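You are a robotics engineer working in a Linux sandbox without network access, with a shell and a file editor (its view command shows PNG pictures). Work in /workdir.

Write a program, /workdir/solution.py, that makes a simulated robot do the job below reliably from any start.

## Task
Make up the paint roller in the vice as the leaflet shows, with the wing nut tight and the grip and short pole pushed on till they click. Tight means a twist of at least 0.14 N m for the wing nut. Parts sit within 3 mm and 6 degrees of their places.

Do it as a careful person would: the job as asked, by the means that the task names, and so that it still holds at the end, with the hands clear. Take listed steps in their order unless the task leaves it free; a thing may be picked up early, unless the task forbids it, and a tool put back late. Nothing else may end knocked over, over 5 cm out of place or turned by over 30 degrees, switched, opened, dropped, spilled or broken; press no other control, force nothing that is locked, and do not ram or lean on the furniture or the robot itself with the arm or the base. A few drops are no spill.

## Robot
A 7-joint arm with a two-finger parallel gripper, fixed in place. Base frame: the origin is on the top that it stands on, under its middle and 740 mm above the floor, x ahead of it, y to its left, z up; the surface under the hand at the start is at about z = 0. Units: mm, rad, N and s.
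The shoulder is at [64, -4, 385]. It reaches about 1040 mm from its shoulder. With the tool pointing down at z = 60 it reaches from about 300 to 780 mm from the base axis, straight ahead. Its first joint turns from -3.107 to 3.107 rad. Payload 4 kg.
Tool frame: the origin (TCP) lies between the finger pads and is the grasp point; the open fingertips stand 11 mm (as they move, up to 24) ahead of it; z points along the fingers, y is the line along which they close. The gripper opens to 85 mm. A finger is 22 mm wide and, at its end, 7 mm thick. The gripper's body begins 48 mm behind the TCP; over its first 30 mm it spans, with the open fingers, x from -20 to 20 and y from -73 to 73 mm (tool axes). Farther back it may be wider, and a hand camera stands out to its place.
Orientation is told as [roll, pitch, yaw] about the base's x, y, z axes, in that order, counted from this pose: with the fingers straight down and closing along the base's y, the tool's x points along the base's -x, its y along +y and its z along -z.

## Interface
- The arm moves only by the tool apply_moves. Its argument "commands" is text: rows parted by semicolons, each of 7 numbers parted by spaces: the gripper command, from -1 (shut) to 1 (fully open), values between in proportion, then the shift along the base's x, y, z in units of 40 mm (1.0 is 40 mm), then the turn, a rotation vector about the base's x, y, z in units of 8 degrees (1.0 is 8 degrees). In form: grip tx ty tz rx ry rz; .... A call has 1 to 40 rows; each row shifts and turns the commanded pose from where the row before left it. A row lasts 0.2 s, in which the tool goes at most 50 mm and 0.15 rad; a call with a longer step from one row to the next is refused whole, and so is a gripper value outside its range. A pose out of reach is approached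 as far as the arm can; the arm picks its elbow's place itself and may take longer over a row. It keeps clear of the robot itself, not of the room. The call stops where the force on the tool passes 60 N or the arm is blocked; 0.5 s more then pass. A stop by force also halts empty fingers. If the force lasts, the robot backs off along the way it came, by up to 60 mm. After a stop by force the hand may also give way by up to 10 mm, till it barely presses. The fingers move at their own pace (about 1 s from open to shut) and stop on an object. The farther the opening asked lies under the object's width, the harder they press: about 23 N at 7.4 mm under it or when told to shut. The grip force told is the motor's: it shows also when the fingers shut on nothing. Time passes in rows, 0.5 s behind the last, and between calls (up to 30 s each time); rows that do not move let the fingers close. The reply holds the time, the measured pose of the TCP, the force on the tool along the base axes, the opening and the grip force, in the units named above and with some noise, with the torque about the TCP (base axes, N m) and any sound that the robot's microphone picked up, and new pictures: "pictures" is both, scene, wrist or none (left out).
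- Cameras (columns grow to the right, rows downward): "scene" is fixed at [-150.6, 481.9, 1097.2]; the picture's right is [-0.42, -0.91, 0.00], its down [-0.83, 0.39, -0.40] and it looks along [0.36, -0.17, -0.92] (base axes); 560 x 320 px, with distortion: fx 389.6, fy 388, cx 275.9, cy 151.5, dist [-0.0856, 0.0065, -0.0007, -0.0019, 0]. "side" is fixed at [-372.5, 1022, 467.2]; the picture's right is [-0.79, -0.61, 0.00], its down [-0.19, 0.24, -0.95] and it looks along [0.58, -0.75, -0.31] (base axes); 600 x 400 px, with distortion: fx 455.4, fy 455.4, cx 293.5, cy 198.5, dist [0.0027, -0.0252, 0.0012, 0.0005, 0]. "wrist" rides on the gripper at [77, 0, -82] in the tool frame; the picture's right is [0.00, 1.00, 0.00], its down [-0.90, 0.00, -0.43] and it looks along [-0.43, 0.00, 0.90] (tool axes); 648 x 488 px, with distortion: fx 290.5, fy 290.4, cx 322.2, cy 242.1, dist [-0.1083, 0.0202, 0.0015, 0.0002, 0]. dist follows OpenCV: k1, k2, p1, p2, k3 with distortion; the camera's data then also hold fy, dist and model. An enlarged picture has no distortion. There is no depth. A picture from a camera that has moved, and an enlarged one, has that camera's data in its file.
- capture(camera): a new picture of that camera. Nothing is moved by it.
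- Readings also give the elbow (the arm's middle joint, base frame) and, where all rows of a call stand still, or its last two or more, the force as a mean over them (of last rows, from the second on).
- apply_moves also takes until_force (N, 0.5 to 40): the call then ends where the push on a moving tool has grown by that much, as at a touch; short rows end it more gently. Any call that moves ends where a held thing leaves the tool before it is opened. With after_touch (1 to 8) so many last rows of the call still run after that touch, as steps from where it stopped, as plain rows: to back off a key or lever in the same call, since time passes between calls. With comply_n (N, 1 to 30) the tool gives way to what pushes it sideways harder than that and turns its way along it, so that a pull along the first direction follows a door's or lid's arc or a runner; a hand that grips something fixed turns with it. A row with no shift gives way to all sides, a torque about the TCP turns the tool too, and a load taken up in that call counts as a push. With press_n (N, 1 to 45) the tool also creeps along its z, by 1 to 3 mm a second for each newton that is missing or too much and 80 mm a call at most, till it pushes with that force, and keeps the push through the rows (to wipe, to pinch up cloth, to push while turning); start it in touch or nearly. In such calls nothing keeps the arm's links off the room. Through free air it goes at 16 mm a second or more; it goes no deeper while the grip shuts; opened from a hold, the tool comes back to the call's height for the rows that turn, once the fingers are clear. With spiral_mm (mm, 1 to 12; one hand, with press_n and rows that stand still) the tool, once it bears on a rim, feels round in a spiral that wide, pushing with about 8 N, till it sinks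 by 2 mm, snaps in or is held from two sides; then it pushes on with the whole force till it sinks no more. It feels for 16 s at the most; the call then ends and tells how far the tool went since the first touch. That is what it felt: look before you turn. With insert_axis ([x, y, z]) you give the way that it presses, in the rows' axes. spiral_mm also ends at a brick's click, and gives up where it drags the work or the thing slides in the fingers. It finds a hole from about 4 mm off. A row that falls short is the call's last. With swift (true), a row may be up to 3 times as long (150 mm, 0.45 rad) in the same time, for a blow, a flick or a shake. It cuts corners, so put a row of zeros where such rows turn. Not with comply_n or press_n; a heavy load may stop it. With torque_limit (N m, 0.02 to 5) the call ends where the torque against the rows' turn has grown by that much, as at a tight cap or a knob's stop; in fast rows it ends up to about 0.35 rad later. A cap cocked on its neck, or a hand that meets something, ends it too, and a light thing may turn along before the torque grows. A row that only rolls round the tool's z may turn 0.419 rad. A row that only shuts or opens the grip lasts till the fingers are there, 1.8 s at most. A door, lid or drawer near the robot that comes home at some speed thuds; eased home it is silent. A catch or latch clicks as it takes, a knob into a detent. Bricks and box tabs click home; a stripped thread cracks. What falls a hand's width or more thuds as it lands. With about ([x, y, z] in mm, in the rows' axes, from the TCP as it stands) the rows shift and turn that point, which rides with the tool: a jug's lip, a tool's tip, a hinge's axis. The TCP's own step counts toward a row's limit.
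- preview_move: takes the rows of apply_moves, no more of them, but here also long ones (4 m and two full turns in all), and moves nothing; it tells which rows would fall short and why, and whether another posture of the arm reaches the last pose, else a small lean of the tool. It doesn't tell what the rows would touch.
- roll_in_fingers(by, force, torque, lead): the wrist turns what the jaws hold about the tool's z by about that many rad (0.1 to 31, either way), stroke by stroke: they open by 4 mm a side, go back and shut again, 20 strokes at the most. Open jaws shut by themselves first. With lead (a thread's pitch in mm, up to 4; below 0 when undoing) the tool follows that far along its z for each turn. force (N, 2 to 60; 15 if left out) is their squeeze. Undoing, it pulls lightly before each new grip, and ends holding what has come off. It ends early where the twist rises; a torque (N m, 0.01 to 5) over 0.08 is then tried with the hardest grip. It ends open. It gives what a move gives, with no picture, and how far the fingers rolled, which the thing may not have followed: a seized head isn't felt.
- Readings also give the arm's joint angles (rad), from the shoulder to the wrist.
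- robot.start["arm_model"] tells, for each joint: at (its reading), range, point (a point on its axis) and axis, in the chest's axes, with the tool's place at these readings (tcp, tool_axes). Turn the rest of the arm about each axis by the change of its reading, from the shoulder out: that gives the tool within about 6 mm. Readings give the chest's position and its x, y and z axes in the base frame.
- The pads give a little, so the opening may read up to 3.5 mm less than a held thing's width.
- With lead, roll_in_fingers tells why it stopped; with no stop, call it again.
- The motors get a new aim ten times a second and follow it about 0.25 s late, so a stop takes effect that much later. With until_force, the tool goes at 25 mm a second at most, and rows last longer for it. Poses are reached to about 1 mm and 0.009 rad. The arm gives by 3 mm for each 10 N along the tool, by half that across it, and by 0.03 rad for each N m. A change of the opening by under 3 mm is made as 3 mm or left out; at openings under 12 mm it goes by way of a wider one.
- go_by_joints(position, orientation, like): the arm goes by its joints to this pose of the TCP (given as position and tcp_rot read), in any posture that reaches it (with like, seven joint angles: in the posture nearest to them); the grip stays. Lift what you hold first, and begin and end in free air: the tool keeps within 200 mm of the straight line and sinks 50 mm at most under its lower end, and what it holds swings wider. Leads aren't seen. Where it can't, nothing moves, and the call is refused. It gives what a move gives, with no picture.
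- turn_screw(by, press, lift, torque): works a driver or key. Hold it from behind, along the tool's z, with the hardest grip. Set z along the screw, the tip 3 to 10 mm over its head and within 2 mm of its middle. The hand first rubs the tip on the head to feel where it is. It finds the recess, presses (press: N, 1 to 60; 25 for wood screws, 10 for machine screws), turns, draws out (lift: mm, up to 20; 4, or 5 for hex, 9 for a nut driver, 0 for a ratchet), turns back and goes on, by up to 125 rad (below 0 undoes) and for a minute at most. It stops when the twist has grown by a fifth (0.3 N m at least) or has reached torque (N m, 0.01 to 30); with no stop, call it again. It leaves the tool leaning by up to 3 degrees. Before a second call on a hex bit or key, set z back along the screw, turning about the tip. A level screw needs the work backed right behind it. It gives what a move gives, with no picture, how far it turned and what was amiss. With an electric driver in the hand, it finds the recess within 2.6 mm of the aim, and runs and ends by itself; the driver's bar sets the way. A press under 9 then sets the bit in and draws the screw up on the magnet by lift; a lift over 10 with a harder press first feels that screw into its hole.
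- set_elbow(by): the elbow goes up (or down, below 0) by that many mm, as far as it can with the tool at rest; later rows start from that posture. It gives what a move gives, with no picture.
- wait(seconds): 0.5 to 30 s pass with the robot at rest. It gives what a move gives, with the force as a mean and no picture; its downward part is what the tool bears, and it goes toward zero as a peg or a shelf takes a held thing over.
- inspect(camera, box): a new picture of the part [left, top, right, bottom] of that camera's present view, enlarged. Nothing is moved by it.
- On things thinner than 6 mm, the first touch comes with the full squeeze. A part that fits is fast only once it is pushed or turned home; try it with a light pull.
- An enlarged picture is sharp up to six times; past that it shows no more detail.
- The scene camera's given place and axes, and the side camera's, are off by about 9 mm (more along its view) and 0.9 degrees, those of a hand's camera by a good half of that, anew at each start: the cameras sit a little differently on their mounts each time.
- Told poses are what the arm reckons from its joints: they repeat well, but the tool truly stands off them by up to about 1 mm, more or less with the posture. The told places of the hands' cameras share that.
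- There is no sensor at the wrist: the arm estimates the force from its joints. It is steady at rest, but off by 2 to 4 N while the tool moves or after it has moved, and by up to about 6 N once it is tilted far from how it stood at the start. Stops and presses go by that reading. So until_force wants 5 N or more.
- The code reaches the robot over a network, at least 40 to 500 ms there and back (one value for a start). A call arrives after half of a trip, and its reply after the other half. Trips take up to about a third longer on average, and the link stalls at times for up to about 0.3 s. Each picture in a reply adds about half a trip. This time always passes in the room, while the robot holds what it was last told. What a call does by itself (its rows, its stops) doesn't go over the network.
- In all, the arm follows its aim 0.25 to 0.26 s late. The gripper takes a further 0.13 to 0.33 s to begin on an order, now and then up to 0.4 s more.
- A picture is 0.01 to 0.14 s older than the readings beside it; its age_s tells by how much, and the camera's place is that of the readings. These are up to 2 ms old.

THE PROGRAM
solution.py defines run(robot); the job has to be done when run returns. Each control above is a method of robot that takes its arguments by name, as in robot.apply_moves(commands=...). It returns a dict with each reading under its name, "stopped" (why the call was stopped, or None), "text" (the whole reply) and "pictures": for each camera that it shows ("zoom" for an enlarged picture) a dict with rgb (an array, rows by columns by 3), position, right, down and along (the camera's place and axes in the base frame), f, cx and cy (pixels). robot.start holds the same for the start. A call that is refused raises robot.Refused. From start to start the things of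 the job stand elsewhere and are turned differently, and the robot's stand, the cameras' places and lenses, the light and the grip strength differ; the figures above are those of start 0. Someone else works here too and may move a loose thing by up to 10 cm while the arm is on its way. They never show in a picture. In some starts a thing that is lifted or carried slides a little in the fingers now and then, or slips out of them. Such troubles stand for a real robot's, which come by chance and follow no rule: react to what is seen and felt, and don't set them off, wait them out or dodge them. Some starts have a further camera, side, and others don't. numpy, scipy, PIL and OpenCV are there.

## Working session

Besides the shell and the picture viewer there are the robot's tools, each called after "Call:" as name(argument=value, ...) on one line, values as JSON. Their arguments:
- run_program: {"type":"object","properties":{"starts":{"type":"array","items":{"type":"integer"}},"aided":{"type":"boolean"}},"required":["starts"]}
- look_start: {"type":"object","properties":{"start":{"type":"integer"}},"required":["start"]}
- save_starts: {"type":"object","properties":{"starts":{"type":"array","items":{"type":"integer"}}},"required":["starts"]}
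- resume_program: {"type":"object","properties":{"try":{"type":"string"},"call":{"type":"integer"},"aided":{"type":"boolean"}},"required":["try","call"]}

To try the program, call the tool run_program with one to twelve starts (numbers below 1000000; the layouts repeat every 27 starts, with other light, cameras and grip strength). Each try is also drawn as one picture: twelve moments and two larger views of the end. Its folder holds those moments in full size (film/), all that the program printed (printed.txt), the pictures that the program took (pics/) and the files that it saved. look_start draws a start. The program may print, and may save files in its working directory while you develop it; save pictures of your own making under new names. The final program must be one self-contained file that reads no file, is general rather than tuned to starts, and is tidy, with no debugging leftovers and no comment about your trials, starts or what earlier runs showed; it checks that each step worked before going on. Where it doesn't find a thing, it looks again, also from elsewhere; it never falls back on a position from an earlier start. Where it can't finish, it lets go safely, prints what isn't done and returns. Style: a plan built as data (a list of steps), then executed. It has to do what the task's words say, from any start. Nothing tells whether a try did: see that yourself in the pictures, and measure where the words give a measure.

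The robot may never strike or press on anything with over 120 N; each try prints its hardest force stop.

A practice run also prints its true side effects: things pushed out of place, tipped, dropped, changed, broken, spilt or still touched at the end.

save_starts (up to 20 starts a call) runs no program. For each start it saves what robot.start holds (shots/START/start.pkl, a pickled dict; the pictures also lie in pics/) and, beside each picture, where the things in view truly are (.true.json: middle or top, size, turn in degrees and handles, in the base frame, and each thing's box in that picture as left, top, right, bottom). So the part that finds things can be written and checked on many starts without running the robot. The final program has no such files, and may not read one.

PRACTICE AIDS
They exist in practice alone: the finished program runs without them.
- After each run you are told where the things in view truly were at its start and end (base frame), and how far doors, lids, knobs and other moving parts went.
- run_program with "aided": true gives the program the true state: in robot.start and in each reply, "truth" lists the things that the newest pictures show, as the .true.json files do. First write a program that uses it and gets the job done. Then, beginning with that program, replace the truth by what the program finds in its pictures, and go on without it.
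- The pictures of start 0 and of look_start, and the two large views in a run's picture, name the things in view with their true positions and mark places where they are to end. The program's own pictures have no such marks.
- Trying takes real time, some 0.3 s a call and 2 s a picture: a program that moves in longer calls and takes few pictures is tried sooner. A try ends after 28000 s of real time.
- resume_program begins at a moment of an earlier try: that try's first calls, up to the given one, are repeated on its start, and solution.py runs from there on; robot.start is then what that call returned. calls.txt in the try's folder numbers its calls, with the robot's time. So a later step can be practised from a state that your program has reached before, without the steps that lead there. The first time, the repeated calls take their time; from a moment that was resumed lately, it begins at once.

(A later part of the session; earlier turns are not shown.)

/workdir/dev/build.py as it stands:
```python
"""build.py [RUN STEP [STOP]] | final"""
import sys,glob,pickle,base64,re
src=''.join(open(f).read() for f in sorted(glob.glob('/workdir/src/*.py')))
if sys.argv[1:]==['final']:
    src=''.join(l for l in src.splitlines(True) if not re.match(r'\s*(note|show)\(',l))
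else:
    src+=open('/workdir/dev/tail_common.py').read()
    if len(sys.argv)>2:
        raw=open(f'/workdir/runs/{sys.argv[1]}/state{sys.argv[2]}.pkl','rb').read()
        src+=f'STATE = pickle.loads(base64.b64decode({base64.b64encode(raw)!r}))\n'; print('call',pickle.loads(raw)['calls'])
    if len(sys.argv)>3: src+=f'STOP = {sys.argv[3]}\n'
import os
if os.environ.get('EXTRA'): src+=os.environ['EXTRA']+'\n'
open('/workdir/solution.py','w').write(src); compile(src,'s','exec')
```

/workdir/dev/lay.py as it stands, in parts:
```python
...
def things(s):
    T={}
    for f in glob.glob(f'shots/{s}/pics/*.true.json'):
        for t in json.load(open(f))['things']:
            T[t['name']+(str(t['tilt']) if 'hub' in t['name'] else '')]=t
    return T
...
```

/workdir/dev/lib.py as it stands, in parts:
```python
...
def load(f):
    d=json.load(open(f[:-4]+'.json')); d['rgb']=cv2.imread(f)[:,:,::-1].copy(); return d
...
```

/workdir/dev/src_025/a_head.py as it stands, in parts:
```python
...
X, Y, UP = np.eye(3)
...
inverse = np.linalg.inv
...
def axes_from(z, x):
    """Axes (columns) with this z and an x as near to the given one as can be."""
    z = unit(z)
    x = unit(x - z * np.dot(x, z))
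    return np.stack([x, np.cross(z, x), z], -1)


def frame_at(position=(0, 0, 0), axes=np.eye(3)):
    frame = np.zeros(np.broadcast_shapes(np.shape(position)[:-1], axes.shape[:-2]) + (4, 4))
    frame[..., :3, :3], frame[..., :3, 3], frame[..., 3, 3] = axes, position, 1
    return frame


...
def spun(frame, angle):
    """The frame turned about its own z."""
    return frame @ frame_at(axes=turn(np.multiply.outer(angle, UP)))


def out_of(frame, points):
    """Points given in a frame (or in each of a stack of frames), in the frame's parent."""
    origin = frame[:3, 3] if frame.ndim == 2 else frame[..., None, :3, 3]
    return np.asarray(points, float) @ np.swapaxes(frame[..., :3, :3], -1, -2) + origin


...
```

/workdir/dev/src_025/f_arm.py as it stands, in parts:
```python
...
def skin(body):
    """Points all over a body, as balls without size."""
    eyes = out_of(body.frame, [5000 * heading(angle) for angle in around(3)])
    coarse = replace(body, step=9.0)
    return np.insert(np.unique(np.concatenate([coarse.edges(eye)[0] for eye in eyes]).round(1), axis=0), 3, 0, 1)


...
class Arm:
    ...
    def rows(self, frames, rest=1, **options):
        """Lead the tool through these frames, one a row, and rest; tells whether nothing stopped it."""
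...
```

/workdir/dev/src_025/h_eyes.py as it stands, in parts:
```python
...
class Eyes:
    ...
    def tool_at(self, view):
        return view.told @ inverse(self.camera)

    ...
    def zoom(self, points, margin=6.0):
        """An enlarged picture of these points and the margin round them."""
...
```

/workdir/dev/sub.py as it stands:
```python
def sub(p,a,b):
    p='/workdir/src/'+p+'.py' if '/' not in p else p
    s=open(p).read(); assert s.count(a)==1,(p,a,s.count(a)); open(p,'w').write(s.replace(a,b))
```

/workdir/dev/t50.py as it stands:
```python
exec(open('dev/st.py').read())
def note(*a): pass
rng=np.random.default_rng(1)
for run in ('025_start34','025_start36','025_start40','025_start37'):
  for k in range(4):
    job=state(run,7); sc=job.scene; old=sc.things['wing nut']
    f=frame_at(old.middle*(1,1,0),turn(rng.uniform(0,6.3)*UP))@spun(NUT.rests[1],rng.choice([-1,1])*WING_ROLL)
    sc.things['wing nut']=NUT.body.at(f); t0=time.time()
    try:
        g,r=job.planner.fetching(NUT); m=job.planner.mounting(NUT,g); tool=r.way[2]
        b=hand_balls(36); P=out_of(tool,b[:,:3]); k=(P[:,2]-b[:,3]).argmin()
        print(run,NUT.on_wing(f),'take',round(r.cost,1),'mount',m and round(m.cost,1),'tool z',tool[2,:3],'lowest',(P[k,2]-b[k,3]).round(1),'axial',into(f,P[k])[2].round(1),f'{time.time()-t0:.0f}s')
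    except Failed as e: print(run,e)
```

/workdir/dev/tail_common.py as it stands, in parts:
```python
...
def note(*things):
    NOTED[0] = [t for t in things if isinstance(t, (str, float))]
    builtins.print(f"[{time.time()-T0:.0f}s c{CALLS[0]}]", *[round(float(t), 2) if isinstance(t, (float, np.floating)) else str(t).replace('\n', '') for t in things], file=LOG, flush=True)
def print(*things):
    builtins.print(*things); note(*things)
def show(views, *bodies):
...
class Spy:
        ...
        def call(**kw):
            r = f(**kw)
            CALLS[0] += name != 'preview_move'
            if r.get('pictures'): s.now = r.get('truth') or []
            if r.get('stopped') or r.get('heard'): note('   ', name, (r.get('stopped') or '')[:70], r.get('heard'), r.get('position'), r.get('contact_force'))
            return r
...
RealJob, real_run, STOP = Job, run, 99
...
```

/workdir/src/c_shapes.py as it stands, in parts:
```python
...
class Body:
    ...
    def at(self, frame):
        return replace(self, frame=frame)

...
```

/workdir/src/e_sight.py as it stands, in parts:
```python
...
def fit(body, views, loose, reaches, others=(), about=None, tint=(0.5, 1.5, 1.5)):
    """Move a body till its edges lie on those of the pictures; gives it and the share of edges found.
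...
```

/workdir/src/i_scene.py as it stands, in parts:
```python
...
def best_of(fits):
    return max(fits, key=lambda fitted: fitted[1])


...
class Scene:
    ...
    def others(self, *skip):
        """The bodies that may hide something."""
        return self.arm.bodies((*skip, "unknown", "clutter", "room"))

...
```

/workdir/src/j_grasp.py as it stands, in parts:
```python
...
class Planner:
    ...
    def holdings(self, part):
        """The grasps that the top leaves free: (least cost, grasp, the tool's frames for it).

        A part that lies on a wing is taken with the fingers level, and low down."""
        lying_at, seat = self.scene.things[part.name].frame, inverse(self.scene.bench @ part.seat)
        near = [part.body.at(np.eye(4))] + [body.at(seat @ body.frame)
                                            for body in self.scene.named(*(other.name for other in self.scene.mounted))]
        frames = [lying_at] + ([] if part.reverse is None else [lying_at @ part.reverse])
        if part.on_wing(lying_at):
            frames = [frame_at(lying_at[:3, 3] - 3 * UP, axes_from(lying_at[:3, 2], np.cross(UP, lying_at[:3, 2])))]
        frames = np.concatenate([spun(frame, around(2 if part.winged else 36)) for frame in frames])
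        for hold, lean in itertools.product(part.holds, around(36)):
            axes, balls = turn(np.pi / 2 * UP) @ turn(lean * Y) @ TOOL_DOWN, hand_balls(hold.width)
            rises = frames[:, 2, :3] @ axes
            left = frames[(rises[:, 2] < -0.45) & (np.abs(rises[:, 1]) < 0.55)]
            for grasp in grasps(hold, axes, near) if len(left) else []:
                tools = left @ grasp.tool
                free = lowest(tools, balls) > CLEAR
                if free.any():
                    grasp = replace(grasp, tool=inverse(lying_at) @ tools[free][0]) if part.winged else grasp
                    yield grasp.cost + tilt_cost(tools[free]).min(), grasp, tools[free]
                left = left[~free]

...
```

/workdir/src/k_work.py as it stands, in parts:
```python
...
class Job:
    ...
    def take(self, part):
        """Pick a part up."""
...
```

View /workdir/pics/m.png

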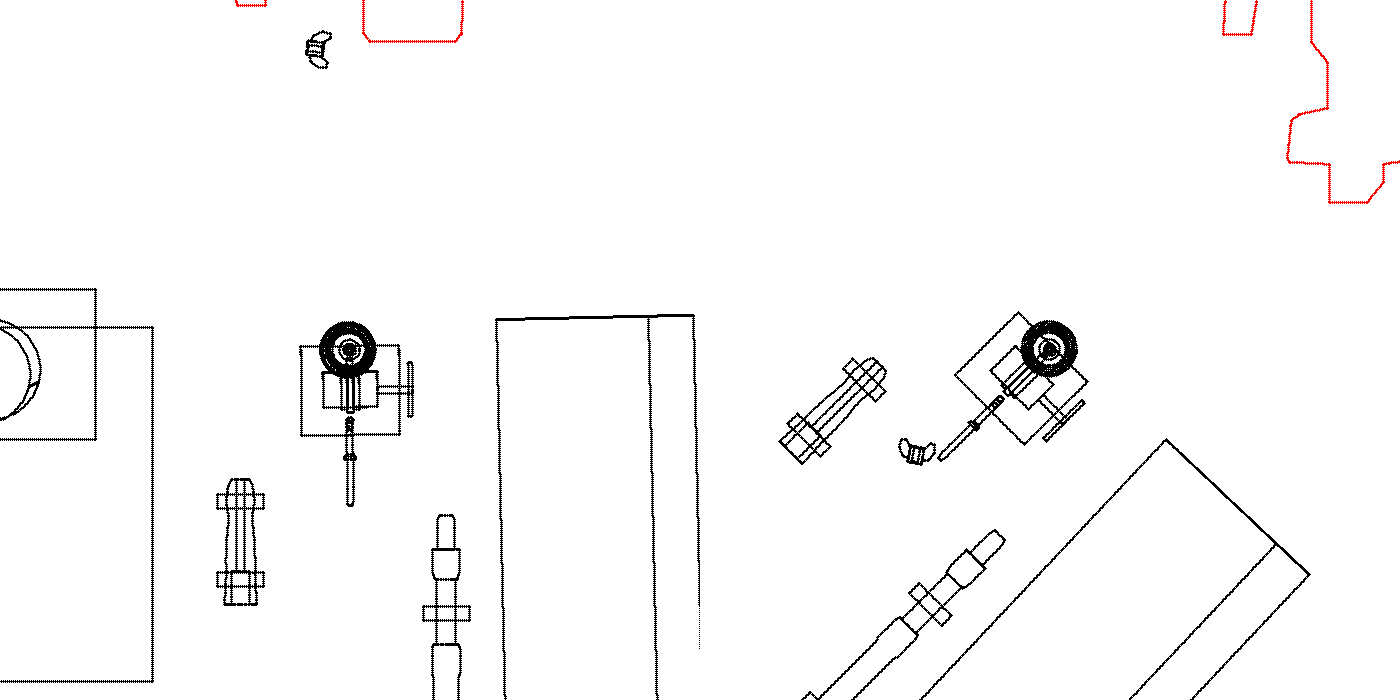

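```bash
cd /workdir && python3 - <<'EOF'
exec(open('dev/sub.py').read())
sub('j_grasp','''            frames = [frame_at(lying_at[:3, 3] - 3 * UP, axes_from(lying_at[:3, 2], np.cross(UP, lying_at[:3, 2])))]
''','''            axis = lying_at[:3, 2]
            frames = [frame_at(lying_at[:3, 3] + 2 * (axis - UP), axes_from(axis, np.cross(UP, axis)))]
''')
EOF
python3 dev/t50.py; EXTRA="LOST=('wing nut',428)" python3 dev/build.py 025_start34 7 9; sed -n 426,431p runs/025_start34/calls.txt | cut -c1-150
```

```text
025_start34 True take 1.9 mount 2.8 tool z [-0.  0. -1.] lowest 2.0 axial 26.2 1s
025_start34 True take 2.1 mount 2.8 tool z [-0.  0. -1.] lowest 2.0 axial 17.7 1s
025_start34 True take 2.0 mount 2.6 tool z [-0. -0. -1.] lowest 2.0 axial 7.7 1s
025_start34 True take 2.0 mount 2.8 tool z [-0.  0. -1.] lowest 2.0 axial 17.7 1s
025_start36 True take 3.0 mount 2.0 tool z [ 0.34 -0.   -0.94] lowest 1.4 axial 19.2 2s
025_start36 the hand cannot get at the wing nut
025_start36 True take 4.2 mount 1.4 tool z [ 0.64 -0.   -0.77] lowest 1.5 axial 16.2 2s
025_start36 the hand cannot get at the wing nut
025_start40 True take 2.0 mount 2.9 tool z [-0.  0. -1.] lowest 2.0 axial 26.2 1s
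025_start40 True take 2.0 mount 2.9 tool z [-0.  0. -1.] lowest 2.0 axial 26.2 1s
025_start40 True take 2.0 mount 2.9 tool z [-0.  0. -1.] lowest 2.0 axial 26.2 1s
025_start40 True take 2.0 mount 2.9 tool z [-0.  0. -1.] lowest 2.0 axial 17.7 1s
025_start37 the hand cannot get at the wing nut
025_start37 True take 4.1 mount 1.8 tool z [-0.34  0.   -0.94] lowest 1.4 axial 19.2 1s
025_start37 the hand cannot get at the wing nut
025_start37 True take 3.9 mount 1.6 tool z [ 0.5  -0.   -0.87] lowest 1.8 axial 16.8 1s
call 406
426 1188.6 s go_by_joints
427 1190.4 s go_by_joints
428 1193.0 s apply_moves
429 1194.9 s apply_moves
430 1196.1 s apply_moves
431 1197.7 s apply_moves
```

Call:
resume_program(try="runs/025_start34", call=428, aided=true)

```text
start 34: the program ran to its end; ended at 3730 s after 766 calls; force stops 0; side effects: none; picture: runs/026_start34/film.png
truly, at the start (base frame, mm): spacer bush middle [185.0, 374.0, 5.0], turned 160.0 degrees; roller hub middle [505.0, 634.0, 14.0], turned 91.0 degrees; fleece sleeve middle [406.0, 405.0, 75.0], turned 97.0 degrees; roller hub middle [404.0, 555.0, 14.0], turned 116.0 degrees; wing nut middle [304.0, 621.0, 7.0], turned 126.0 degrees; roller grip middle [201.0, 208.0, 30.0], turned -177.0 degrees; short click pole middle [406.0, 55.0, 30.0], turned 180.0 degrees
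truly, at the end (base frame, mm): spacer bush middle [310.0, 400.0, 60.0], turned -144.0 degrees; roller hub middle [310.0, 400.0, 79.0], turned -147.0 degrees; fleece sleeve middle [311.0, 400.0, 148.0], turned -97.0 degrees; roller hub middle [310.0, 400.0, 217.0], turned 166.0 degrees; wing nut middle [297.0, 554.0, 11.0], turned -170.0 degrees; roller grip middle [201.0, 208.0, 30.0], turned -177.0 degrees; short click pole middle [406.0, 55.0, 30.0], turned 180.0 degrees; candle tube middle [205.0, 760.0, 21.0], turned 90.0 degrees; candle tube middle [205.0, 820.0, 21.0], turned 90.0 degrees; candle tube middle [205.0, 880.0, 21.0], turned 90.0 degrees; candle bulb middle [342.0, 773.0, 32.0], turned 90.0 degrees; candle bulb middle [342.0, 717.0, 32.0], turned 90.0 degrees; glass dish middle [290.0, 845.0, 7.0], turned 90.0 degrees; candle tube middle [205.0, 940.0, 21.0], turned 90.0 degrees; candle bulb middle [398.0, 773.0, 32.0], turned 90.0 degrees; candle bulb middle [398.0, 717.0, 32.0], turned 90.0 degrees
truly, parts that move: right window turns from 0 (shut) to 40 (open) degrees: 0 at the start, 0 to 0 on the way, 0 at the end
Trouble, trying to put the wing nut on the axle: a move ended early: the held thing left the tool; the commanded pose is now the measured one.
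Trouble, trying to put the wing nut on the axle: a move ended early: the held thing left the tool; the commanded pose is now the measured one.
Trouble, trying to put the wing nut on the axle: the wing nut is not to be found.
Trouble, trying to put the wing nut on the axle: the wing nut is not to be found.
Trouble, trying to put the wing nut on the axle: the wing nut is not to be found.
Trouble, trying to put the wing nut on the axle: the wing nut is not to be found.
Trouble, trying to put the wing nut on the axle: the wing nut is not to be found.
Trouble, trying to put the wing nut on the axle: the wing nut is not to be found.
Not done: put the wing nut on the axle; tighten the wing nut; push the grip on till it clicks; push the pole in till it clicks.
```

```bash
cd /workdir && cut -c1-220 runs/026_start34/log.txt | head -90; cat dev/shw.py
```

```text
[291s c428] ==== step 7 put the wing nut on the axle t 1193.0
[291s c428] to drop []
[296s c432] seat wing nut [ 0.47  0.64 -5.55] [-0. -0.  1.] 0.34
          show 1 [309.72 401.67 239.21] []
[331s c464] examine pole [406.19  55.11  30.  ] [-0. -1.  0.] 0.55 [0.55, 0.35, 0.34, 0.29, 0.29, 0.27]
          show 2 [406.19  55.11  30.  ] [([406.0, 55.0, 30.0], 180.0, 90)]
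[347s c472] examine grip [200.11 206.94  30.  ] [ 0. -1.  0.] 0.52 [0.46, 0.33, 0.31, 0.3, 0.3, 0.29]
          show 3 [200.11 206.94  30.  ] [([201.0, 208.0, 30.0], -177.0, 90)]
[373s c480] examine wing nut [281.25 662.85   7.  ] [1.   0.01 0.  ] 0.51 [0.4, 0.39, 0.25, 0.2, 0.2, 0.19]
          show 4 [281.25 662.85   7.  ] [([285.0, 662.0, 7.0], -89.0, 90)]
[398s c487] examine wing nut [332.01 729.31   7.  ] [0.82 0.57 0.  ] 0.17 [0.15, 0.13, 0.13, 0.11, 0.11, 0.1]
          show 5 [332.01 729.31   7.  ] []
[403s c490] examine wing nut [193.79 778.46   8.05] [0. 0. 1.] 0.17 [0.17, 0.17, 0.16, 0.16, 0.15, 0.14]
          show 6 [193.79 778.46   8.05] []
[421s c499] examine wing nut [194.36 140.86   8.05] [0. 0. 1.] 0.34 [0.29, 0.29, 0.29, 0.29, 0.29, 0.28]
          show 7 [194.36 140.86   8.05] []
[442s c508] examine wing nut [199.5  835.66   7.  ] [ 0.83 -0.55  0.  ] 0.2 [0.14, 0.13, 0.12, 0.1, 0.09, 0.08]
          show 8 [199.5  835.66   7.  ] []
[449s c512] examine wing nut [402.31 738.61   7.  ] [-0.51 -0.86  0.  ] 0.21 [0.18, 0.16, 0.15, 0.14, 0.14, 0.14]
          show 9 [402.31 738.61   7.  ] []
[453s c512] take wing nut [[  1.   -0.   -0. ] [-15.2   0.   18.5]] [ 0.    0.   48.95] 1.74
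[457s c518] confirm wing nut [281.36 662.63   6.94] [ 0.11 -0.22 -0.06] 0.31 0.63
          show 10 [281.36 662.63   6.94] [([285.0, 662.0, 7.0], -89.0, 90)]
[462s c526] touch [ 0.19  0.39 -3.74] [-0.26 -1.46  4.3 ]
[462s c527] touch [ 0.19  0.39 -3.74] [-0.27 -1.43  4.41]
[463s c530] shut 35.7 [ 0.3  -0.99  1.84] [-1.09 -1.09  2.27]
[465s c532] bring 2.79 [309.27 401.03 236.71]
[476s c534] hop refused [ 1.1   0.96  0.09  0.9   0.56  0.36 -0.9 ] [ 0.93  0.85  0.09  1.19  1.28 -0.49 -0.69] [558.4 749.  371.7] [500.56 751.96 421.11]
[482s c540]     go_by_joints the held thing left the tool; the commanded pose is now the measured o thud [316.2, 388.1, 294.3] [-0.1, 0.5, -0.4]
[482s c540] 
[482s c540] Trouble, trying to put the wing nut on the axle: a move ended early: the held thing left the tool; the commanded pose is now the measured one.
[492s c552] seat wing nut [-0.05  0.94 -5.07] [ 0. -0.  1.] 0.37
          show 11 [309.22 401.95 239.69] []
[532s c583] examine pole [406.32  54.98  30.  ] [-0. -1.  0.] 0.73 [0.73, 0.41, 0.31, 0.27, 0.27, 0.26]
          show 12 [406.32  54.98  30.  ] [([406.0, 55.0, 30.0], 180.0, 90)]
[549s c591] examine grip [200.35 207.    30.  ] [ 0. -1.  0.] 0.56 [0.52, 0.34, 0.34, 0.32, 0.31, 0.3]
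          show 13 [200.35 207.    30.  ] [([201.0, 208.0, 30.0], -177.0, 90)]
[578s c600] examine wing nut [414.24 558.15   7.  ] [0.34 0.94 0.  ] 0.49 [0.4, 0.4, 0.31, 0.21, 0.19, 0.19]
          show 14 [414.24 558.15   7.  ] [([417.0, 560.0, 7.0], -19.0, 90)]
[604s c606] examine wing nut [195.51 778.49   7.  ] [ 0.43 -0.9   0.  ] 0.18 [0.16, 0.16, 0.16, 0.15, 0.14, 0.14]
          show 15 [195.51 778.49   7.  ] []
[631s c616] examine wing nut [192.62 139.84   7.  ] [-1.    0.02  0.  ] 0.35 [0.32, 0.32, 0.31, 0.31, 0.3, 0.29]
          show 16 [192.62 139.84   7.  ] []
[637s c621] examine wing nut [557.29 864.75   8.05] [0. 0. 1.] 0.05 [0.05, 0.05, 0.05, 0.05, 0.05, 0.05]
          show 17 [557.29 864.75   8.05] []
[641s c624] examine wing nut [404.58 734.7    7.  ] [-0.73  0.68  0.  ] 0.17 [0.17, 0.16, 0.15, 0.15, 0.14, 0.14]
          show 18 [404.58 734.7    7.  ] []
[646s c627] examine wing nut [341.29 740.3    7.  ] [-0.38 -0.93  0.  ] 0.2 [0.2, 0.19, 0.15, 0.15, 0.14, 0.13]
          show 19 [341.29 740.3    7.  ] []
[650s c627] take wing nut [[  1.   -0.   -0. ] [-15.2  -0.   18.5]] [ 0.    0.   48.95] 1.64
[654s c632] confirm wing nut [414.84 557.7    6.9 ] [ 0.6  -0.44 -0.1 ] -0.31 0.64
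          show 20 [414.84 557.7    6.9 ] [([417.0, 560.0, 7.0], -19.0, 90)]
[657s c640] touch [ 0.5   0.65 -3.9 ] [-0.69 -2.48  4.07]
[657s c641] touch [ 0.5   0.65 -3.9 ] [-0.67 -2.49  4.08]
[658s c644] shut 35.7 [ 1.63 -0.04  1.9 ] [ 0.77 -0.48  2.53]
[660s c646] bring 2.69 [309.27 401.03 236.71]
[671s c647]     go_by_joints the held thing left the tool; the commanded pose is now the measured o thud [523.7, 621.0, 261.9] [2.3, 0.1, 2.3]
[671s c647] 
[671s c647] Trouble, trying to put the wing nut on the axle: a move ended early: the held thing left the tool; the commanded pose is now the measured one.
[678s c655] seat wing nut [-0.18  0.05 -4.07] [ 0. -0.  1.] 0.27
          show 21 [309.13 401.07 240.69] []
[716s c691] examine pole [406.06  54.91  30.  ] [ 0. -1.  0.] 0.67 [0.67, 0.34, 0.31, 0.28, 0.26, 0.25]
          show 22 [406.06  54.91  30.  ] [([406.0, 55.0, 30.0], 180.0, 90)]
[731s c699] examine grip [200.11 206.99  30.  ] [ 0. -1.  0.] 0.57 [0.51, 0.34, 0.32, 0.32, 0.31, 0.31]
          show 23 [200.11 206.99  30.  ] [([201.0, 208.0, 30.0], -177.0, 90)]
[759s c707] examine wing nut [295.77 554.75   8.05] [0. 0. 1.] 0.32 [0.29, 0.29, 0.29, 0.29, 0.27, 0.27]
          show 24 [295.77 554.75   8.05] [([297.0, 554.0, 11.0], -170.0, 180)]
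[768s c714] examine wing nut [ 415.21 -141.97    7.  ] [-0.84  0.55  0.  ] 0.23 [0.2, 0.19, 0.18, 0.17, 0.17, 0.17]
          show 25 [ 415.21 -141.97    7.  ] []
[774s c721] examine wing nut [349.16 799.51   7.  ] [-0.55 -0.84  0.  ] 0.16 [0.16, 0.15, 0.14, 0.14, 0.13, 0.13]
          show 26 [349.16 799.51   7.  ] []
[798s c727] examine wing nut [198.83 780.47   7.  ] [ 0.46 -0.89  0.  ] 0.18 [0.17, 0.15, 0.15, 0.15, 0.15, 0.14]
          show 27 [198.83 780.47   7.  ] []
[822s c734] examine wing nut [409.97 725.6    7.  ] [-0.33  0.94  0.  ] 0.16 [0.14, 0.13, 0.13, 0.12, 0.12, 0.12]
          show 28 [409.97 725.6    7.  ] []
[843s c742] examine wing nut [189.12 138.46   8.05] [0. 0. 1.] 0.35 [0.33, 0.32, 0.32, 0.32, 0.31, 0.3]
          show 29 [189.12 138.46   8.05] []
[846s c742] 
[846s c742] Trouble, trying to put the wing nut on the axle: the wing nut is not to be found.
[853s c745] seat wing nut [-0.14  0.3  -5.29] [-0. -0.  1.] 0.34
          show 30 [309.11 401.33 239.47] []
[889s c775] examine pole [406.05  54.85  30.  ] [ 0. -1.  0.] 0.73 [0.72, 0.41, 0.3, 0.28, 0.27, 0.27]
          show 31 [406.05  54.85  30.  ] [([406.0, 55.0, 30.0], 180.0, 90)]
[906s c783] examine grip [200.13 206.82  30.  ] [ 0. -1.  0.] 0.57 [0.51, 0.33, 0.31, 0.31, 0.3, 0.28]
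          show 32 [200.13 206.82  30.  ] [([201.0, 208.0, 30.0], -177.0, 90)]
[930s c792] examine wing nut [295.69 555.56   8.05] [0. 0. 1.] 0.31 [0.3, 0.3, 0.29, 0.28, 0.26, 0.26]
          show 33 [295.69 555.56   8.05] [([297.0, 554.0, 11.0], -170.0, 180)]
[936s c795] examine wing nut [189.48 904.71   7.  ] [-0.48  0.88  0.  ] 0.1 [0.09, 0.08, 0.08, 0.08, 0.07, 0.07]
          show 34 [189.48 904.71   7.  ] []
[940s c798] examine wing nut [341.24 740.23   7.  ] [-0.36 -0.93  0.  ] 0.2 [0.2, 0.2, 0.17, 0.17, 0.16, 0.16]
import sys,cv2,numpy as np
run=sys.argv[1]; w=int(sys.argv[2]); ims=[]
for k in sys.argv[3:]:
    i=cv2.imread(f'/workdir/runs/{run}/show{int(k):03d}.jpg') if k[0]!='p' else cv2.resize(cv2.imread(__import__('glob').glob(f'/workdir/runs/{run}/pics/{int(k[1:]):03d}_*.png')[0]),(648,488))
    for j in range(0,i.shape[1],648):
        t=cv2.resize(i[:,j:j+648],(w,w*3//4),interpolation=cv2.INTER_AREA); cv2.putText(t,k,(4,20),0,0.7,(255,255,0),2); ims.append(t)
n=min(len(ims),1950//w)
while len(ims)%n: ims.append(ims[0]*0)
cv2.imwrite('/workdir/pics/m.png',np.vstack([np.hstack(ims[i:i+n]) for i in range(0,len(ims),n)]))
```

```bash
cd /workdir && sed -n '/DROPPED\|cannot be mounted/,$p' runs/025_start37/log.txt | cut -c1-200 | head -24; python3 - <<'EOF'
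import pickle,glob
for r in ('025_start36','025_start40','025_start37'):
    for f in sorted(glob.glob(f'runs/{r}/show*.pkl'))[::-1]:
        t=[t for t in pickle.load(open(f,'rb'))['truth'] if 'nut' in t['name']]
        if t: print(r,f[-12:],t); break
EOF
sed -n 405,416p runs/025_start37/calls.txt
```

```text
[1365s c393] Trouble, trying to put the wing nut on the axle: the wing nut cannot be mounted as it is held.
[1382s c398] hop refused [ 0.21  0.67  0.16  1.72  1.66 -0.11 -1.39] [ 0.58  0.84  0.06  1.39  0.97  0.72 -2.01] [739.6  83.1 257.3] [727.91 203.79 246.25]
[1392s c412] take wing nut [[ 0.94 -0.   -0.34] [-8.4   0.   25.01]] [ 0.    0.   49.43] 2.24
[1398s c420] confirm wing nut [410.09 343.36   6.94] [-1.86  0.4  -0.06] 0.31 0.68
          show 30 [410.09 343.36   6.94] [([410.0, 340.0, 7.0], -1.0, 90)]
[1402s c429]     apply_moves stopped in row 14: the force on the tool changed by as much as was ask None [410.5, 340.1, 35.2] [0.7, -0.5, 0.8]
[1402s c429] level [0.48 0.36 4.03] [ 0.7 -0.5  0.8]
[1403s c430]     apply_moves stopped in row 5: the force on the tool changed by as much as was aske None [410.4, 340.4, 35.2] [0.7, 0.0, 1.3]
[1403s c430] level [0.38 0.66 4.03] [0.7 0.  1.3]
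[1404s c431]     apply_moves stopped in row 5: the force on the tool changed by as much as was aske None [410.5, 340.5, 35.2] [1.4, 0.5, 1.0]
[1404s c431] level [0.48 0.76 4.03] [1.4 0.5 1. ]
[1407s c438] confirm wing nut [416.18 343.57   7.05] [4.23 0.6  0.05] -0.31 0.69
          show 31 [416.18 343.57   7.05] [([416.0, 341.0, 7.0], -2.0, 90)]
[1411s c446]     apply_moves stopped in row 13: the force on the tool changed by as much as was ask None [415.0, 339.8, 35.1] [-0.2, -0.5, 0.5]
[1411s c446] level [-1.09 -0.15  3.82] [-0.2 -0.5  0.5]
[1411s c447]     apply_moves stopped in row 3: the force on the tool changed by as much as was aske None [415.2, 340.0, 35.1] [0.1, 0.1, 2.0]
[1411s c447] level [-0.89  0.05  3.82] [0.1 0.1 2. ]
[1412s c448]     apply_moves stopped in row 4: the force on the tool changed by as much as was aske None [415.0, 340.2, 35.1] [0.9, 0.5, 1.1]
[1412s c448] level [-1.09  0.25  3.82] [0.9 0.5 1.1]
[1416s c455] confirm wing nut [411.57 344.96   6.93] [-0.37  1.99 -0.07] 0.31 0.69
          show 32 [411.57 344.96   6.93] [([412.0, 342.0, 7.0], -3.0, 90)]
[1419s c463]     apply_moves stopped in row 14: the force on the tool changed by as much as was ask None [411.3, 341.7, 35.0] [1.3, -0.4, 0.1]
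[1419s c463] level [-0.04  0.36  3.84] [ 1.3 -0.4  0.1]
[1420s c464]     apply_moves stopped in row 4: the force on the tool changed by as much as was aske None [411.2, 341.9, 35.0] [1.1, 0.9, 0.3]
025_start36 /show035.pkl [{'name': 'wing nut', 'centre': [213.0, 515.0, 7.0], 'size': [36.0, 14.0, 22.0], 'yaw': 81.0, 'tilt': 90, 'foot_top_z': [-5.0, 18.0]}]
025_start40 /show048.pkl [{'name': 'wing nut', 'centre': [246.0, 239.0, 7.0], 'size': [36.0, 14.0, 22.0], 'yaw': -35.0, 'tilt': 90, 'foot_top_z': [-5.0, 18.0]}]
025_start37 /show037.pkl [{'name': 'wing nut', 'centre': [416.0, 343.0, 7.0], 'size': [36.0, 14.0, 22.0], 'yaw': -1.0, 'tilt': 90, 'foot_top_z': [-5.0, 18.0]}]
405 1084.3 s apply_moves
406 1087.6 s apply_moves
407 1088.9 s apply_moves
408 1090.0 s apply_moves
409 1091.3 s apply_moves
410 1092.3 s apply_moves
411 1093.8 s apply_moves
412 1095.9 s apply_moves
413 1097.6 s apply_moves
414 1098.7 s apply_moves
415 1100.2 s go_by_joints
416 1102.9 s go_by_joints
```

```bash
cd /workdir && cat > /tmp/x1.py <<'EOF'
import pickle,sys
f=pickle.load(open('runs/025_start37/show030.pkl','rb'))['frame']
print(f'''
LOST=('wing nut',412)
def mount(self, part):
    self.things[part.name] = part.body.at(np.array({f.tolist()}))
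    self.take(part)
    for k in range(8):
        self.arm.rows([], 2)
        view = self.eyes.zoom(out_of(self.arm.measured, skin(self.arm.load)[:, :3]), 12); tool = self.eyes.tool_at(view)
        body, score = best_of(fit(self.arm.load.at(spun(tool @ self.arm.load.frame, r)), [view], (2,2,2,.1,.1,.1), (5,3,2,1.2,.8), self.scene.others()) for r in (0,.15,-.15,.3,-.3))
        L = inverse(tool) @ body.frame
        note('creep', part.name, self.arm.reply['t'], self.arm.width, L[:3,3], L[:3,0], L[:3,2], score); show([view], body)
        self.arm.call('wait', seconds=4)
    self.grasp = None
RealJob.mount = mount
''')
EOF
EXTRA="$(python3 /tmp/x1.py)" python3 dev/build.py 025_start37 7 8
```

```text
call 373
```

Call:
resume_program(try="runs/025_start37", call=412, aided=true)

```text
start 37: the program ran to its end; ended at 1177 s after 44 calls; force stops 0; side effects: rl nut is still touched; picture: runs/027_start37/film.png
truly, at the start (base frame, mm): spacer bush middle [479.0, 160.0, 5.0], turned 23.0 degrees; roller hub middle [753.0, 78.0, 14.0], turned 0.0 degrees; fleece sleeve middle [395.0, 289.0, 75.0], turned -70.0 degrees; roller hub middle [636.0, 196.0, 14.0], turned 26.0 degrees; wing nut middle [440.0, 32.0, 7.0], turned 171.0 degrees; roller grip middle [359.0, 75.0, 30.0], turned 138.0 degrees; short click pole middle [397.0, -178.0, 30.0], turned 135.0 degrees
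truly, at the end (base frame, mm): spacer bush middle [573.0, 134.0, 60.0], turned 155.0 degrees; roller hub middle [573.0, 135.0, 79.0], turned 28.0 degrees; fleece sleeve middle [573.0, 135.0, 148.0], turned 120.0 degrees; roller hub middle [573.0, 135.0, 217.0], turned 71.0 degrees; wing nut middle [410.0, 340.0, 58.0], turned 0.0 degrees; roller grip middle [359.0, 75.0, 30.0], turned 138.0 degrees; short click pole middle [397.0, -178.0, 30.0], turned 135.0 degrees; candle tube middle [753.0, 463.0, 21.0], turned 45.0 degrees; candle bulb middle [820.0, 336.0, 32.0], turned 45.0 degrees; candle tube middle [796.0, 505.0, 21.0], turned 45.0 degrees
truly, parts that move: right window turns from 0 (shut) to 40 (open) degrees: 0 at the start, 0 to 0 on the way, 0 at the end
The roller is made up.
```

```bash
cd /workdir && cut -c1-220 runs/027_start37/log.txt | grep -v show; python3 dev/shw.py 027_start37 480 1 2 3 5 7 9
```

```text
[264s c412] ==== step 7 put the wing nut on the axle t 1095.7
[264s c412] take wing nut [[  1.   -0.   -0. ] [-15.2  -0.   18.5]] [ 0.    0.   48.95] 1.76
[265s c414] to drop []
[267s c418] confirm wing nut [410.01 343.75   6.81] [-0.08  0.38 -0.13] 0.31 0.67
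[270s c426] touch [ 0.55  0.4  -4.11] [-0.28 -0.32  5.  ]
[271s c427] touch [ 0.55  0.4  -4.11] [-0.27 -0.27  4.94]
[272s c430] shut 35.6 [-1.01 -0.54  2.31] [-0.02 -0.01  3.11]
[274s c434] creep wing nut 1127.8 35.6 [-13.61   0.24  15.47] [-0.01 -0.97 -0.25] [ 1.   -0.01 -0.  ] 0.77
[276s c437] creep wing nut 1134.1 35.6 [-13.59   0.25  15.5 ] [-0.01 -0.97 -0.25] [ 1.   -0.01 -0.01] 0.77
[279s c440] creep wing nut 1140.4 35.6 [-13.57   0.24  15.47] [-0.01 -0.97 -0.25] [ 1.   -0.   -0.01] 0.77
[281s c443] creep wing nut 1146.8 35.6 [-13.62   0.24  15.46] [-0.01 -0.97 -0.25] [ 1.   -0.01 -0.  ] 0.77
[284s c446] creep wing nut 1153.1 35.6 [-13.58   0.25  15.46] [-0.01 -0.97 -0.25] [ 1.   -0.   -0.01] 0.77
[286s c449] creep wing nut 1159.4 35.6 [-13.56   0.24  15.42] [-0.01 -0.97 -0.25] [ 1.   -0.   -0.01] 0.77
[289s c452] creep wing nut 1165.7 35.6 [-13.59   0.26  15.45] [-0.01 -0.97 -0.25] [ 1.   -0.   -0.01] 0.77
[291s c455] creep wing nut 1172.1 35.6 [-13.62   0.24  15.42] [-0.01 -0.97 -0.25] [ 1.   -0.01 -0.  ] 0.77
[293s c456] The roller is made up.
[293s c456] end t 1177.3
```

View /workdir/pics/m.png

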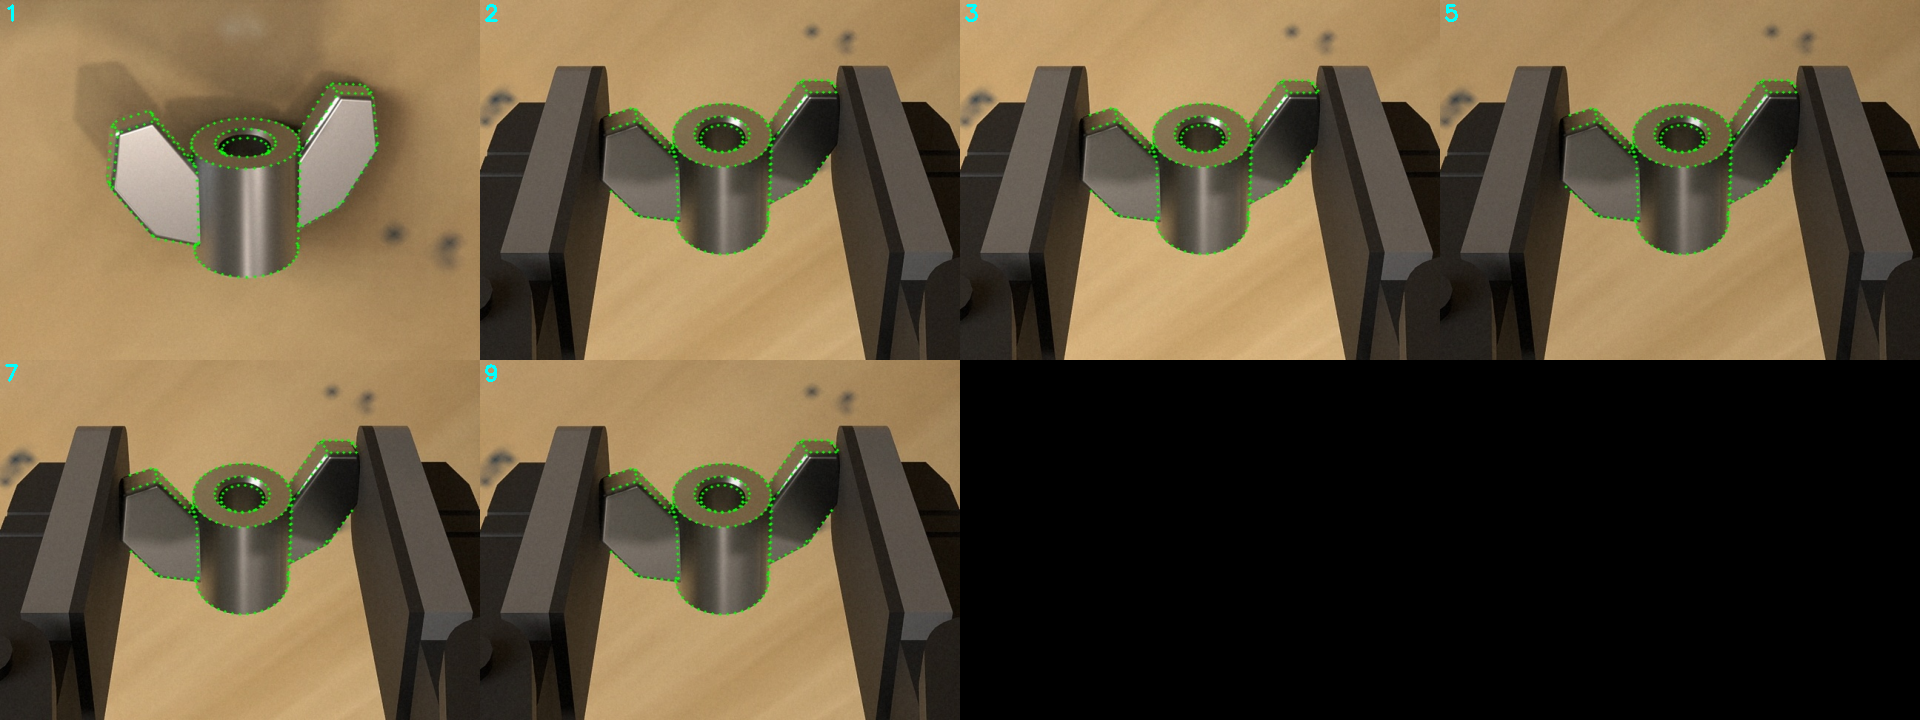

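```bash
cd /workdir && EXTRA="LOST=('wing nut',412)" python3 dev/build.py 025_start37 7 9
```

```text
call 373
```

Call:
resume_program(try="runs/025_start37", call=412, aided=true)

```text
start 37: the program ran to its end; ended at 1692 s after 212 calls; force stops 0; side effects: none; picture: runs/028_start37/film.png
truly, at the start (base frame, mm): spacer bush middle [479.0, 160.0, 5.0], turned 23.0 degrees; roller hub middle [753.0, 78.0, 14.0], turned 0.0 degrees; fleece sleeve middle [395.0, 289.0, 75.0], turned -70.0 degrees; roller hub middle [636.0, 196.0, 14.0], turned 26.0 degrees; wing nut middle [440.0, 32.0, 7.0], turned 171.0 degrees; roller grip middle [359.0, 75.0, 30.0], turned 138.0 degrees; short click pole middle [397.0, -178.0, 30.0], turned 135.0 degrees
truly, at the end (base frame, mm): spacer bush middle [573.0, 134.0, 60.0], turned 155.0 degrees; roller hub middle [573.0, 135.0, 79.0], turned 28.0 degrees; fleece sleeve middle [573.0, 135.0, 148.0], turned 120.0 degrees; roller hub middle [573.0, 135.0, 217.0], turned 71.0 degrees; wing nut middle [573.0, 134.0, 243.0], turned -179.0 degrees; roller grip middle [359.0, 75.0, 30.0], turned 138.0 degrees; short click pole middle [397.0, -178.0, 30.0], turned 135.0 degrees; leaflet middle [615.0, -176.0, 133.0], turned -133.0 degrees
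truly, parts that move: right window turns from 0 (shut) to 40 (open) degrees: 0 at the start, 0 to 0 on the way, 0 at the end
The roller is made up.
```

```bash
cd /workdir && cut -c1-200 runs/028_start37/log.txt | grep -v "show\|stroke" | head -70; EXTRA="LOST=('wing nut',508)" python3 dev/build.py 025_start40 7 9
```

```text
[0s c412] ==== step 7 put the wing nut on the axle t 1095.7
[0s c412] to drop []
[7s c418] seat wing nut [-0.14  0.47 -5.34] [ 0. -0.  1.] 0.32
[44s c448] examine pole [ 396.03 -178.32   30.  ] [-0.71 -0.71  0.  ] 0.75 [0.74, 0.4, 0.35, 0.32, 0.32, 0.3]
[59s c456] examine grip [359.84  75.83  30.  ] [-0.71 -0.71  0.  ] 0.75 [0.75, 0.4, 0.37, 0.34, 0.34, 0.32]
[79s c463] examine wing nut [410.69 343.87   7.  ] [-0. -1.  0.] 0.56 [0.47, 0.46, 0.46, 0.28, 0.23, 0.23]
[83s c463] take wing nut [[  1.   -0.   -0. ] [-15.2   0.   18.5]] [ 0.    0.   48.95] 1.93
[89s c470] confirm wing nut [410.2  343.76   6.89] [-0.48 -0.11 -0.11] 0.31 0.68
[92s c478] touch [ 0.24 -0.41 -4.19] [ 0.24 -0.37  4.42]
[92s c479] touch [ 0.24 -0.41 -4.19] [ 0.21 -0.39  4.41]
[93s c482] shut 35.6 [ 0.31 -0.25  2.29] [0.36 1.7  4.07]
[95s c484] bring 2.69 [573.72 134.5  236.97]
[103s c491] in hand wing nut [ 1.33 -0.04  1.14] [-2.34  0.12  0.25] [-0.63  0.2   0.  ] 0.77 0.78
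[105s c494]    press 18.21 [ 0.5 -0.4  3.1] [ 0.25  0.   18.21]
[106s c495]     apply_moves stopped in row 9: the force on the tool changed by as much as was aske None [569.0, 119.5, 262.6] [-0.5, -0.4, 1.2]
[106s c495]    press 11.35 [-0.5 -0.4  1.2] [ 0.34  0.07 11.35]
[107s c496]     apply_moves stopped in row 10: the force on the tool changed by as much as was ask None [568.7, 119.2, 252.5] [0.5, -0.5, 3.3]
[107s c496]    press 1.22 [ 0.5 -0.5  3.3] [0.57 0.41 1.22]
[107s c497]    press 1.2 [-0.31 -0.98  7.92] [0.53 0.34 1.2 ]
[108s c498]    press 1.07 [-1.19 -1.42 11.81] [0.36 0.09 1.07]
[108s c498] thread [0. 0. 0.] 1.07
[117s c506] seat wing nut [-0.28 -0.89  0.62] [-0.  0.  1.] 0.8
[117s c506] ==== step 8 tighten the wing nut t 1328.0
[262s c613]     apply_moves stopped in row 11: the torque grew by the amount asked; the commanded  None [573.3, 134.5, 259.6] [1.4, 0.2, 0.2]
[262s c614] nip 0.46 13.2
[263s c615] nip 0.65 13.6
[271s c624] seat wing nut [-0.41 -1.08 -5.27] [-0.  0.  1.] 0.8
[271s c624] The roller is made up.
[271s c624] end t 1691.7
call 485
```

Call:
resume_program(try="runs/025_start40", call=508, aided=true)

```text
start 40: the program ran to its end; ended at 1476 s after 48 calls; force stops 0; side effects: none; picture: runs/029_start40/film.png
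truly, at the start (base frame, mm): spacer bush middle [228.0, 439.0, 5.0], turned -32.0 degrees; roller hub middle [212.0, 367.0, 14.0], turned -63.0 degrees; fleece sleeve middle [432.0, 640.0, 75.0], turned 63.0 degrees; roller hub middle [271.0, 593.0, 14.0], turned 130.0 degrees; wing nut middle [339.0, 525.0, 7.0], turned -80.0 degrees; roller grip middle [201.0, 208.0, 30.0], turned -177.0 degrees; short click pole middle [406.0, 55.0, 30.0], turned -180.0 degrees
truly, at the end (base frame, mm): spacer bush middle [311.0, 400.0, 60.0], turned -8.0 degrees; roller hub middle [310.0, 400.0, 79.0], turned -82.0 degrees; fleece sleeve middle [310.0, 400.0, 148.0], turned 177.0 degrees; roller hub middle [310.0, 400.0, 217.0], turned -69.0 degrees; wing nut middle [246.0, 239.0, 7.0], turned -35.0 degrees; roller grip middle [201.0, 208.0, 30.0], turned -177.0 degrees; short click pole middle [406.0, 55.0, 30.0], turned -180.0 degrees; leaflet middle [554.0, 290.0, 133.0], turned -89.0 degrees
Trouble, trying to put the wing nut on the axle: the hand cannot get at the wing nut.
Trouble, trying to put the wing nut on the axle: the hand cannot get at the wing nut.
Trouble, trying to put the wing nut on the axle: the hand cannot get at the wing nut.
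Trouble, trying to put the wing nut on the axle: the hand cannot get at the wing nut.
Trouble, trying to put the wing nut on the axle: the hand cannot get at the wing nut.
Trouble, trying to put the wing nut on the axle: the hand cannot get at the wing nut.
Trouble, trying to put the wing nut on the axle: the hand cannot get at the wing nut.
Trouble, trying to put the wing nut on the axle: the hand cannot get at the wing nut.
Not done: put the wing nut on the axle; tighten the wing nut; push the grip on till it clicks; push the pole in till it clicks.
```

```bash
cd /workdir && cut -c1-200 runs/029_start40/log.txt | grep -v "show\|stroke" | head -70
```

```text
[314s c508] ==== step 7 put the wing nut on the axle t 1344.0
[314s c508] to drop []
[319s c511] seat wing nut [ 3.05  0.83 -1.52] [-0.  0.  1.] 0.33
[356s c541] examine pole [406.52  54.14  30.  ] [-0. -1.  0.] 0.74 [0.73, 0.37, 0.31, 0.25, 0.25, 0.25]
[373s c549] examine grip [201.06 206.89  30.  ] [-0. -1.  0.] 0.67 [0.67, 0.4, 0.36, 0.31, 0.3, 0.3]
[388s c556] examine wing nut [248.29 240.88   7.  ] [-0.57 -0.82  0.  ] 0.57 [0.51, 0.5, 0.29, 0.28, 0.21, 0.21]
[392s c556] 
[392s c556] Trouble, trying to put the wing nut on the axle: the hand cannot get at the wing nut.
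[392s c556] 
[392s c556] Trouble, trying to put the wing nut on the axle: the hand cannot get at the wing nut.
[393s c556] 
[393s c556] Trouble, trying to put the wing nut on the axle: the hand cannot get at the wing nut.
[394s c556] 
[394s c556] Trouble, trying to put the wing nut on the axle: the hand cannot get at the wing nut.
[395s c556] 
[395s c556] Trouble, trying to put the wing nut on the axle: the hand cannot get at the wing nut.
[395s c556] 
[395s c556] Trouble, trying to put the wing nut on the axle: the hand cannot get at the wing nut.
[396s c556] 
[396s c556] Trouble, trying to put the wing nut on the axle: the hand cannot get at the wing nut.
[397s c556] 
[397s c556] Trouble, trying to put the wing nut on the axle: the hand cannot get at the wing nut.
[397s c556] Not done: put the wing nut on the axle; tighten the wing nut; push the grip on till it clicks; push the pole in till it clicks.
[397s c556] end t 1476.0
```

```bash
cd /workdir && python3 dev/build.py
```

```text
(no output)
```

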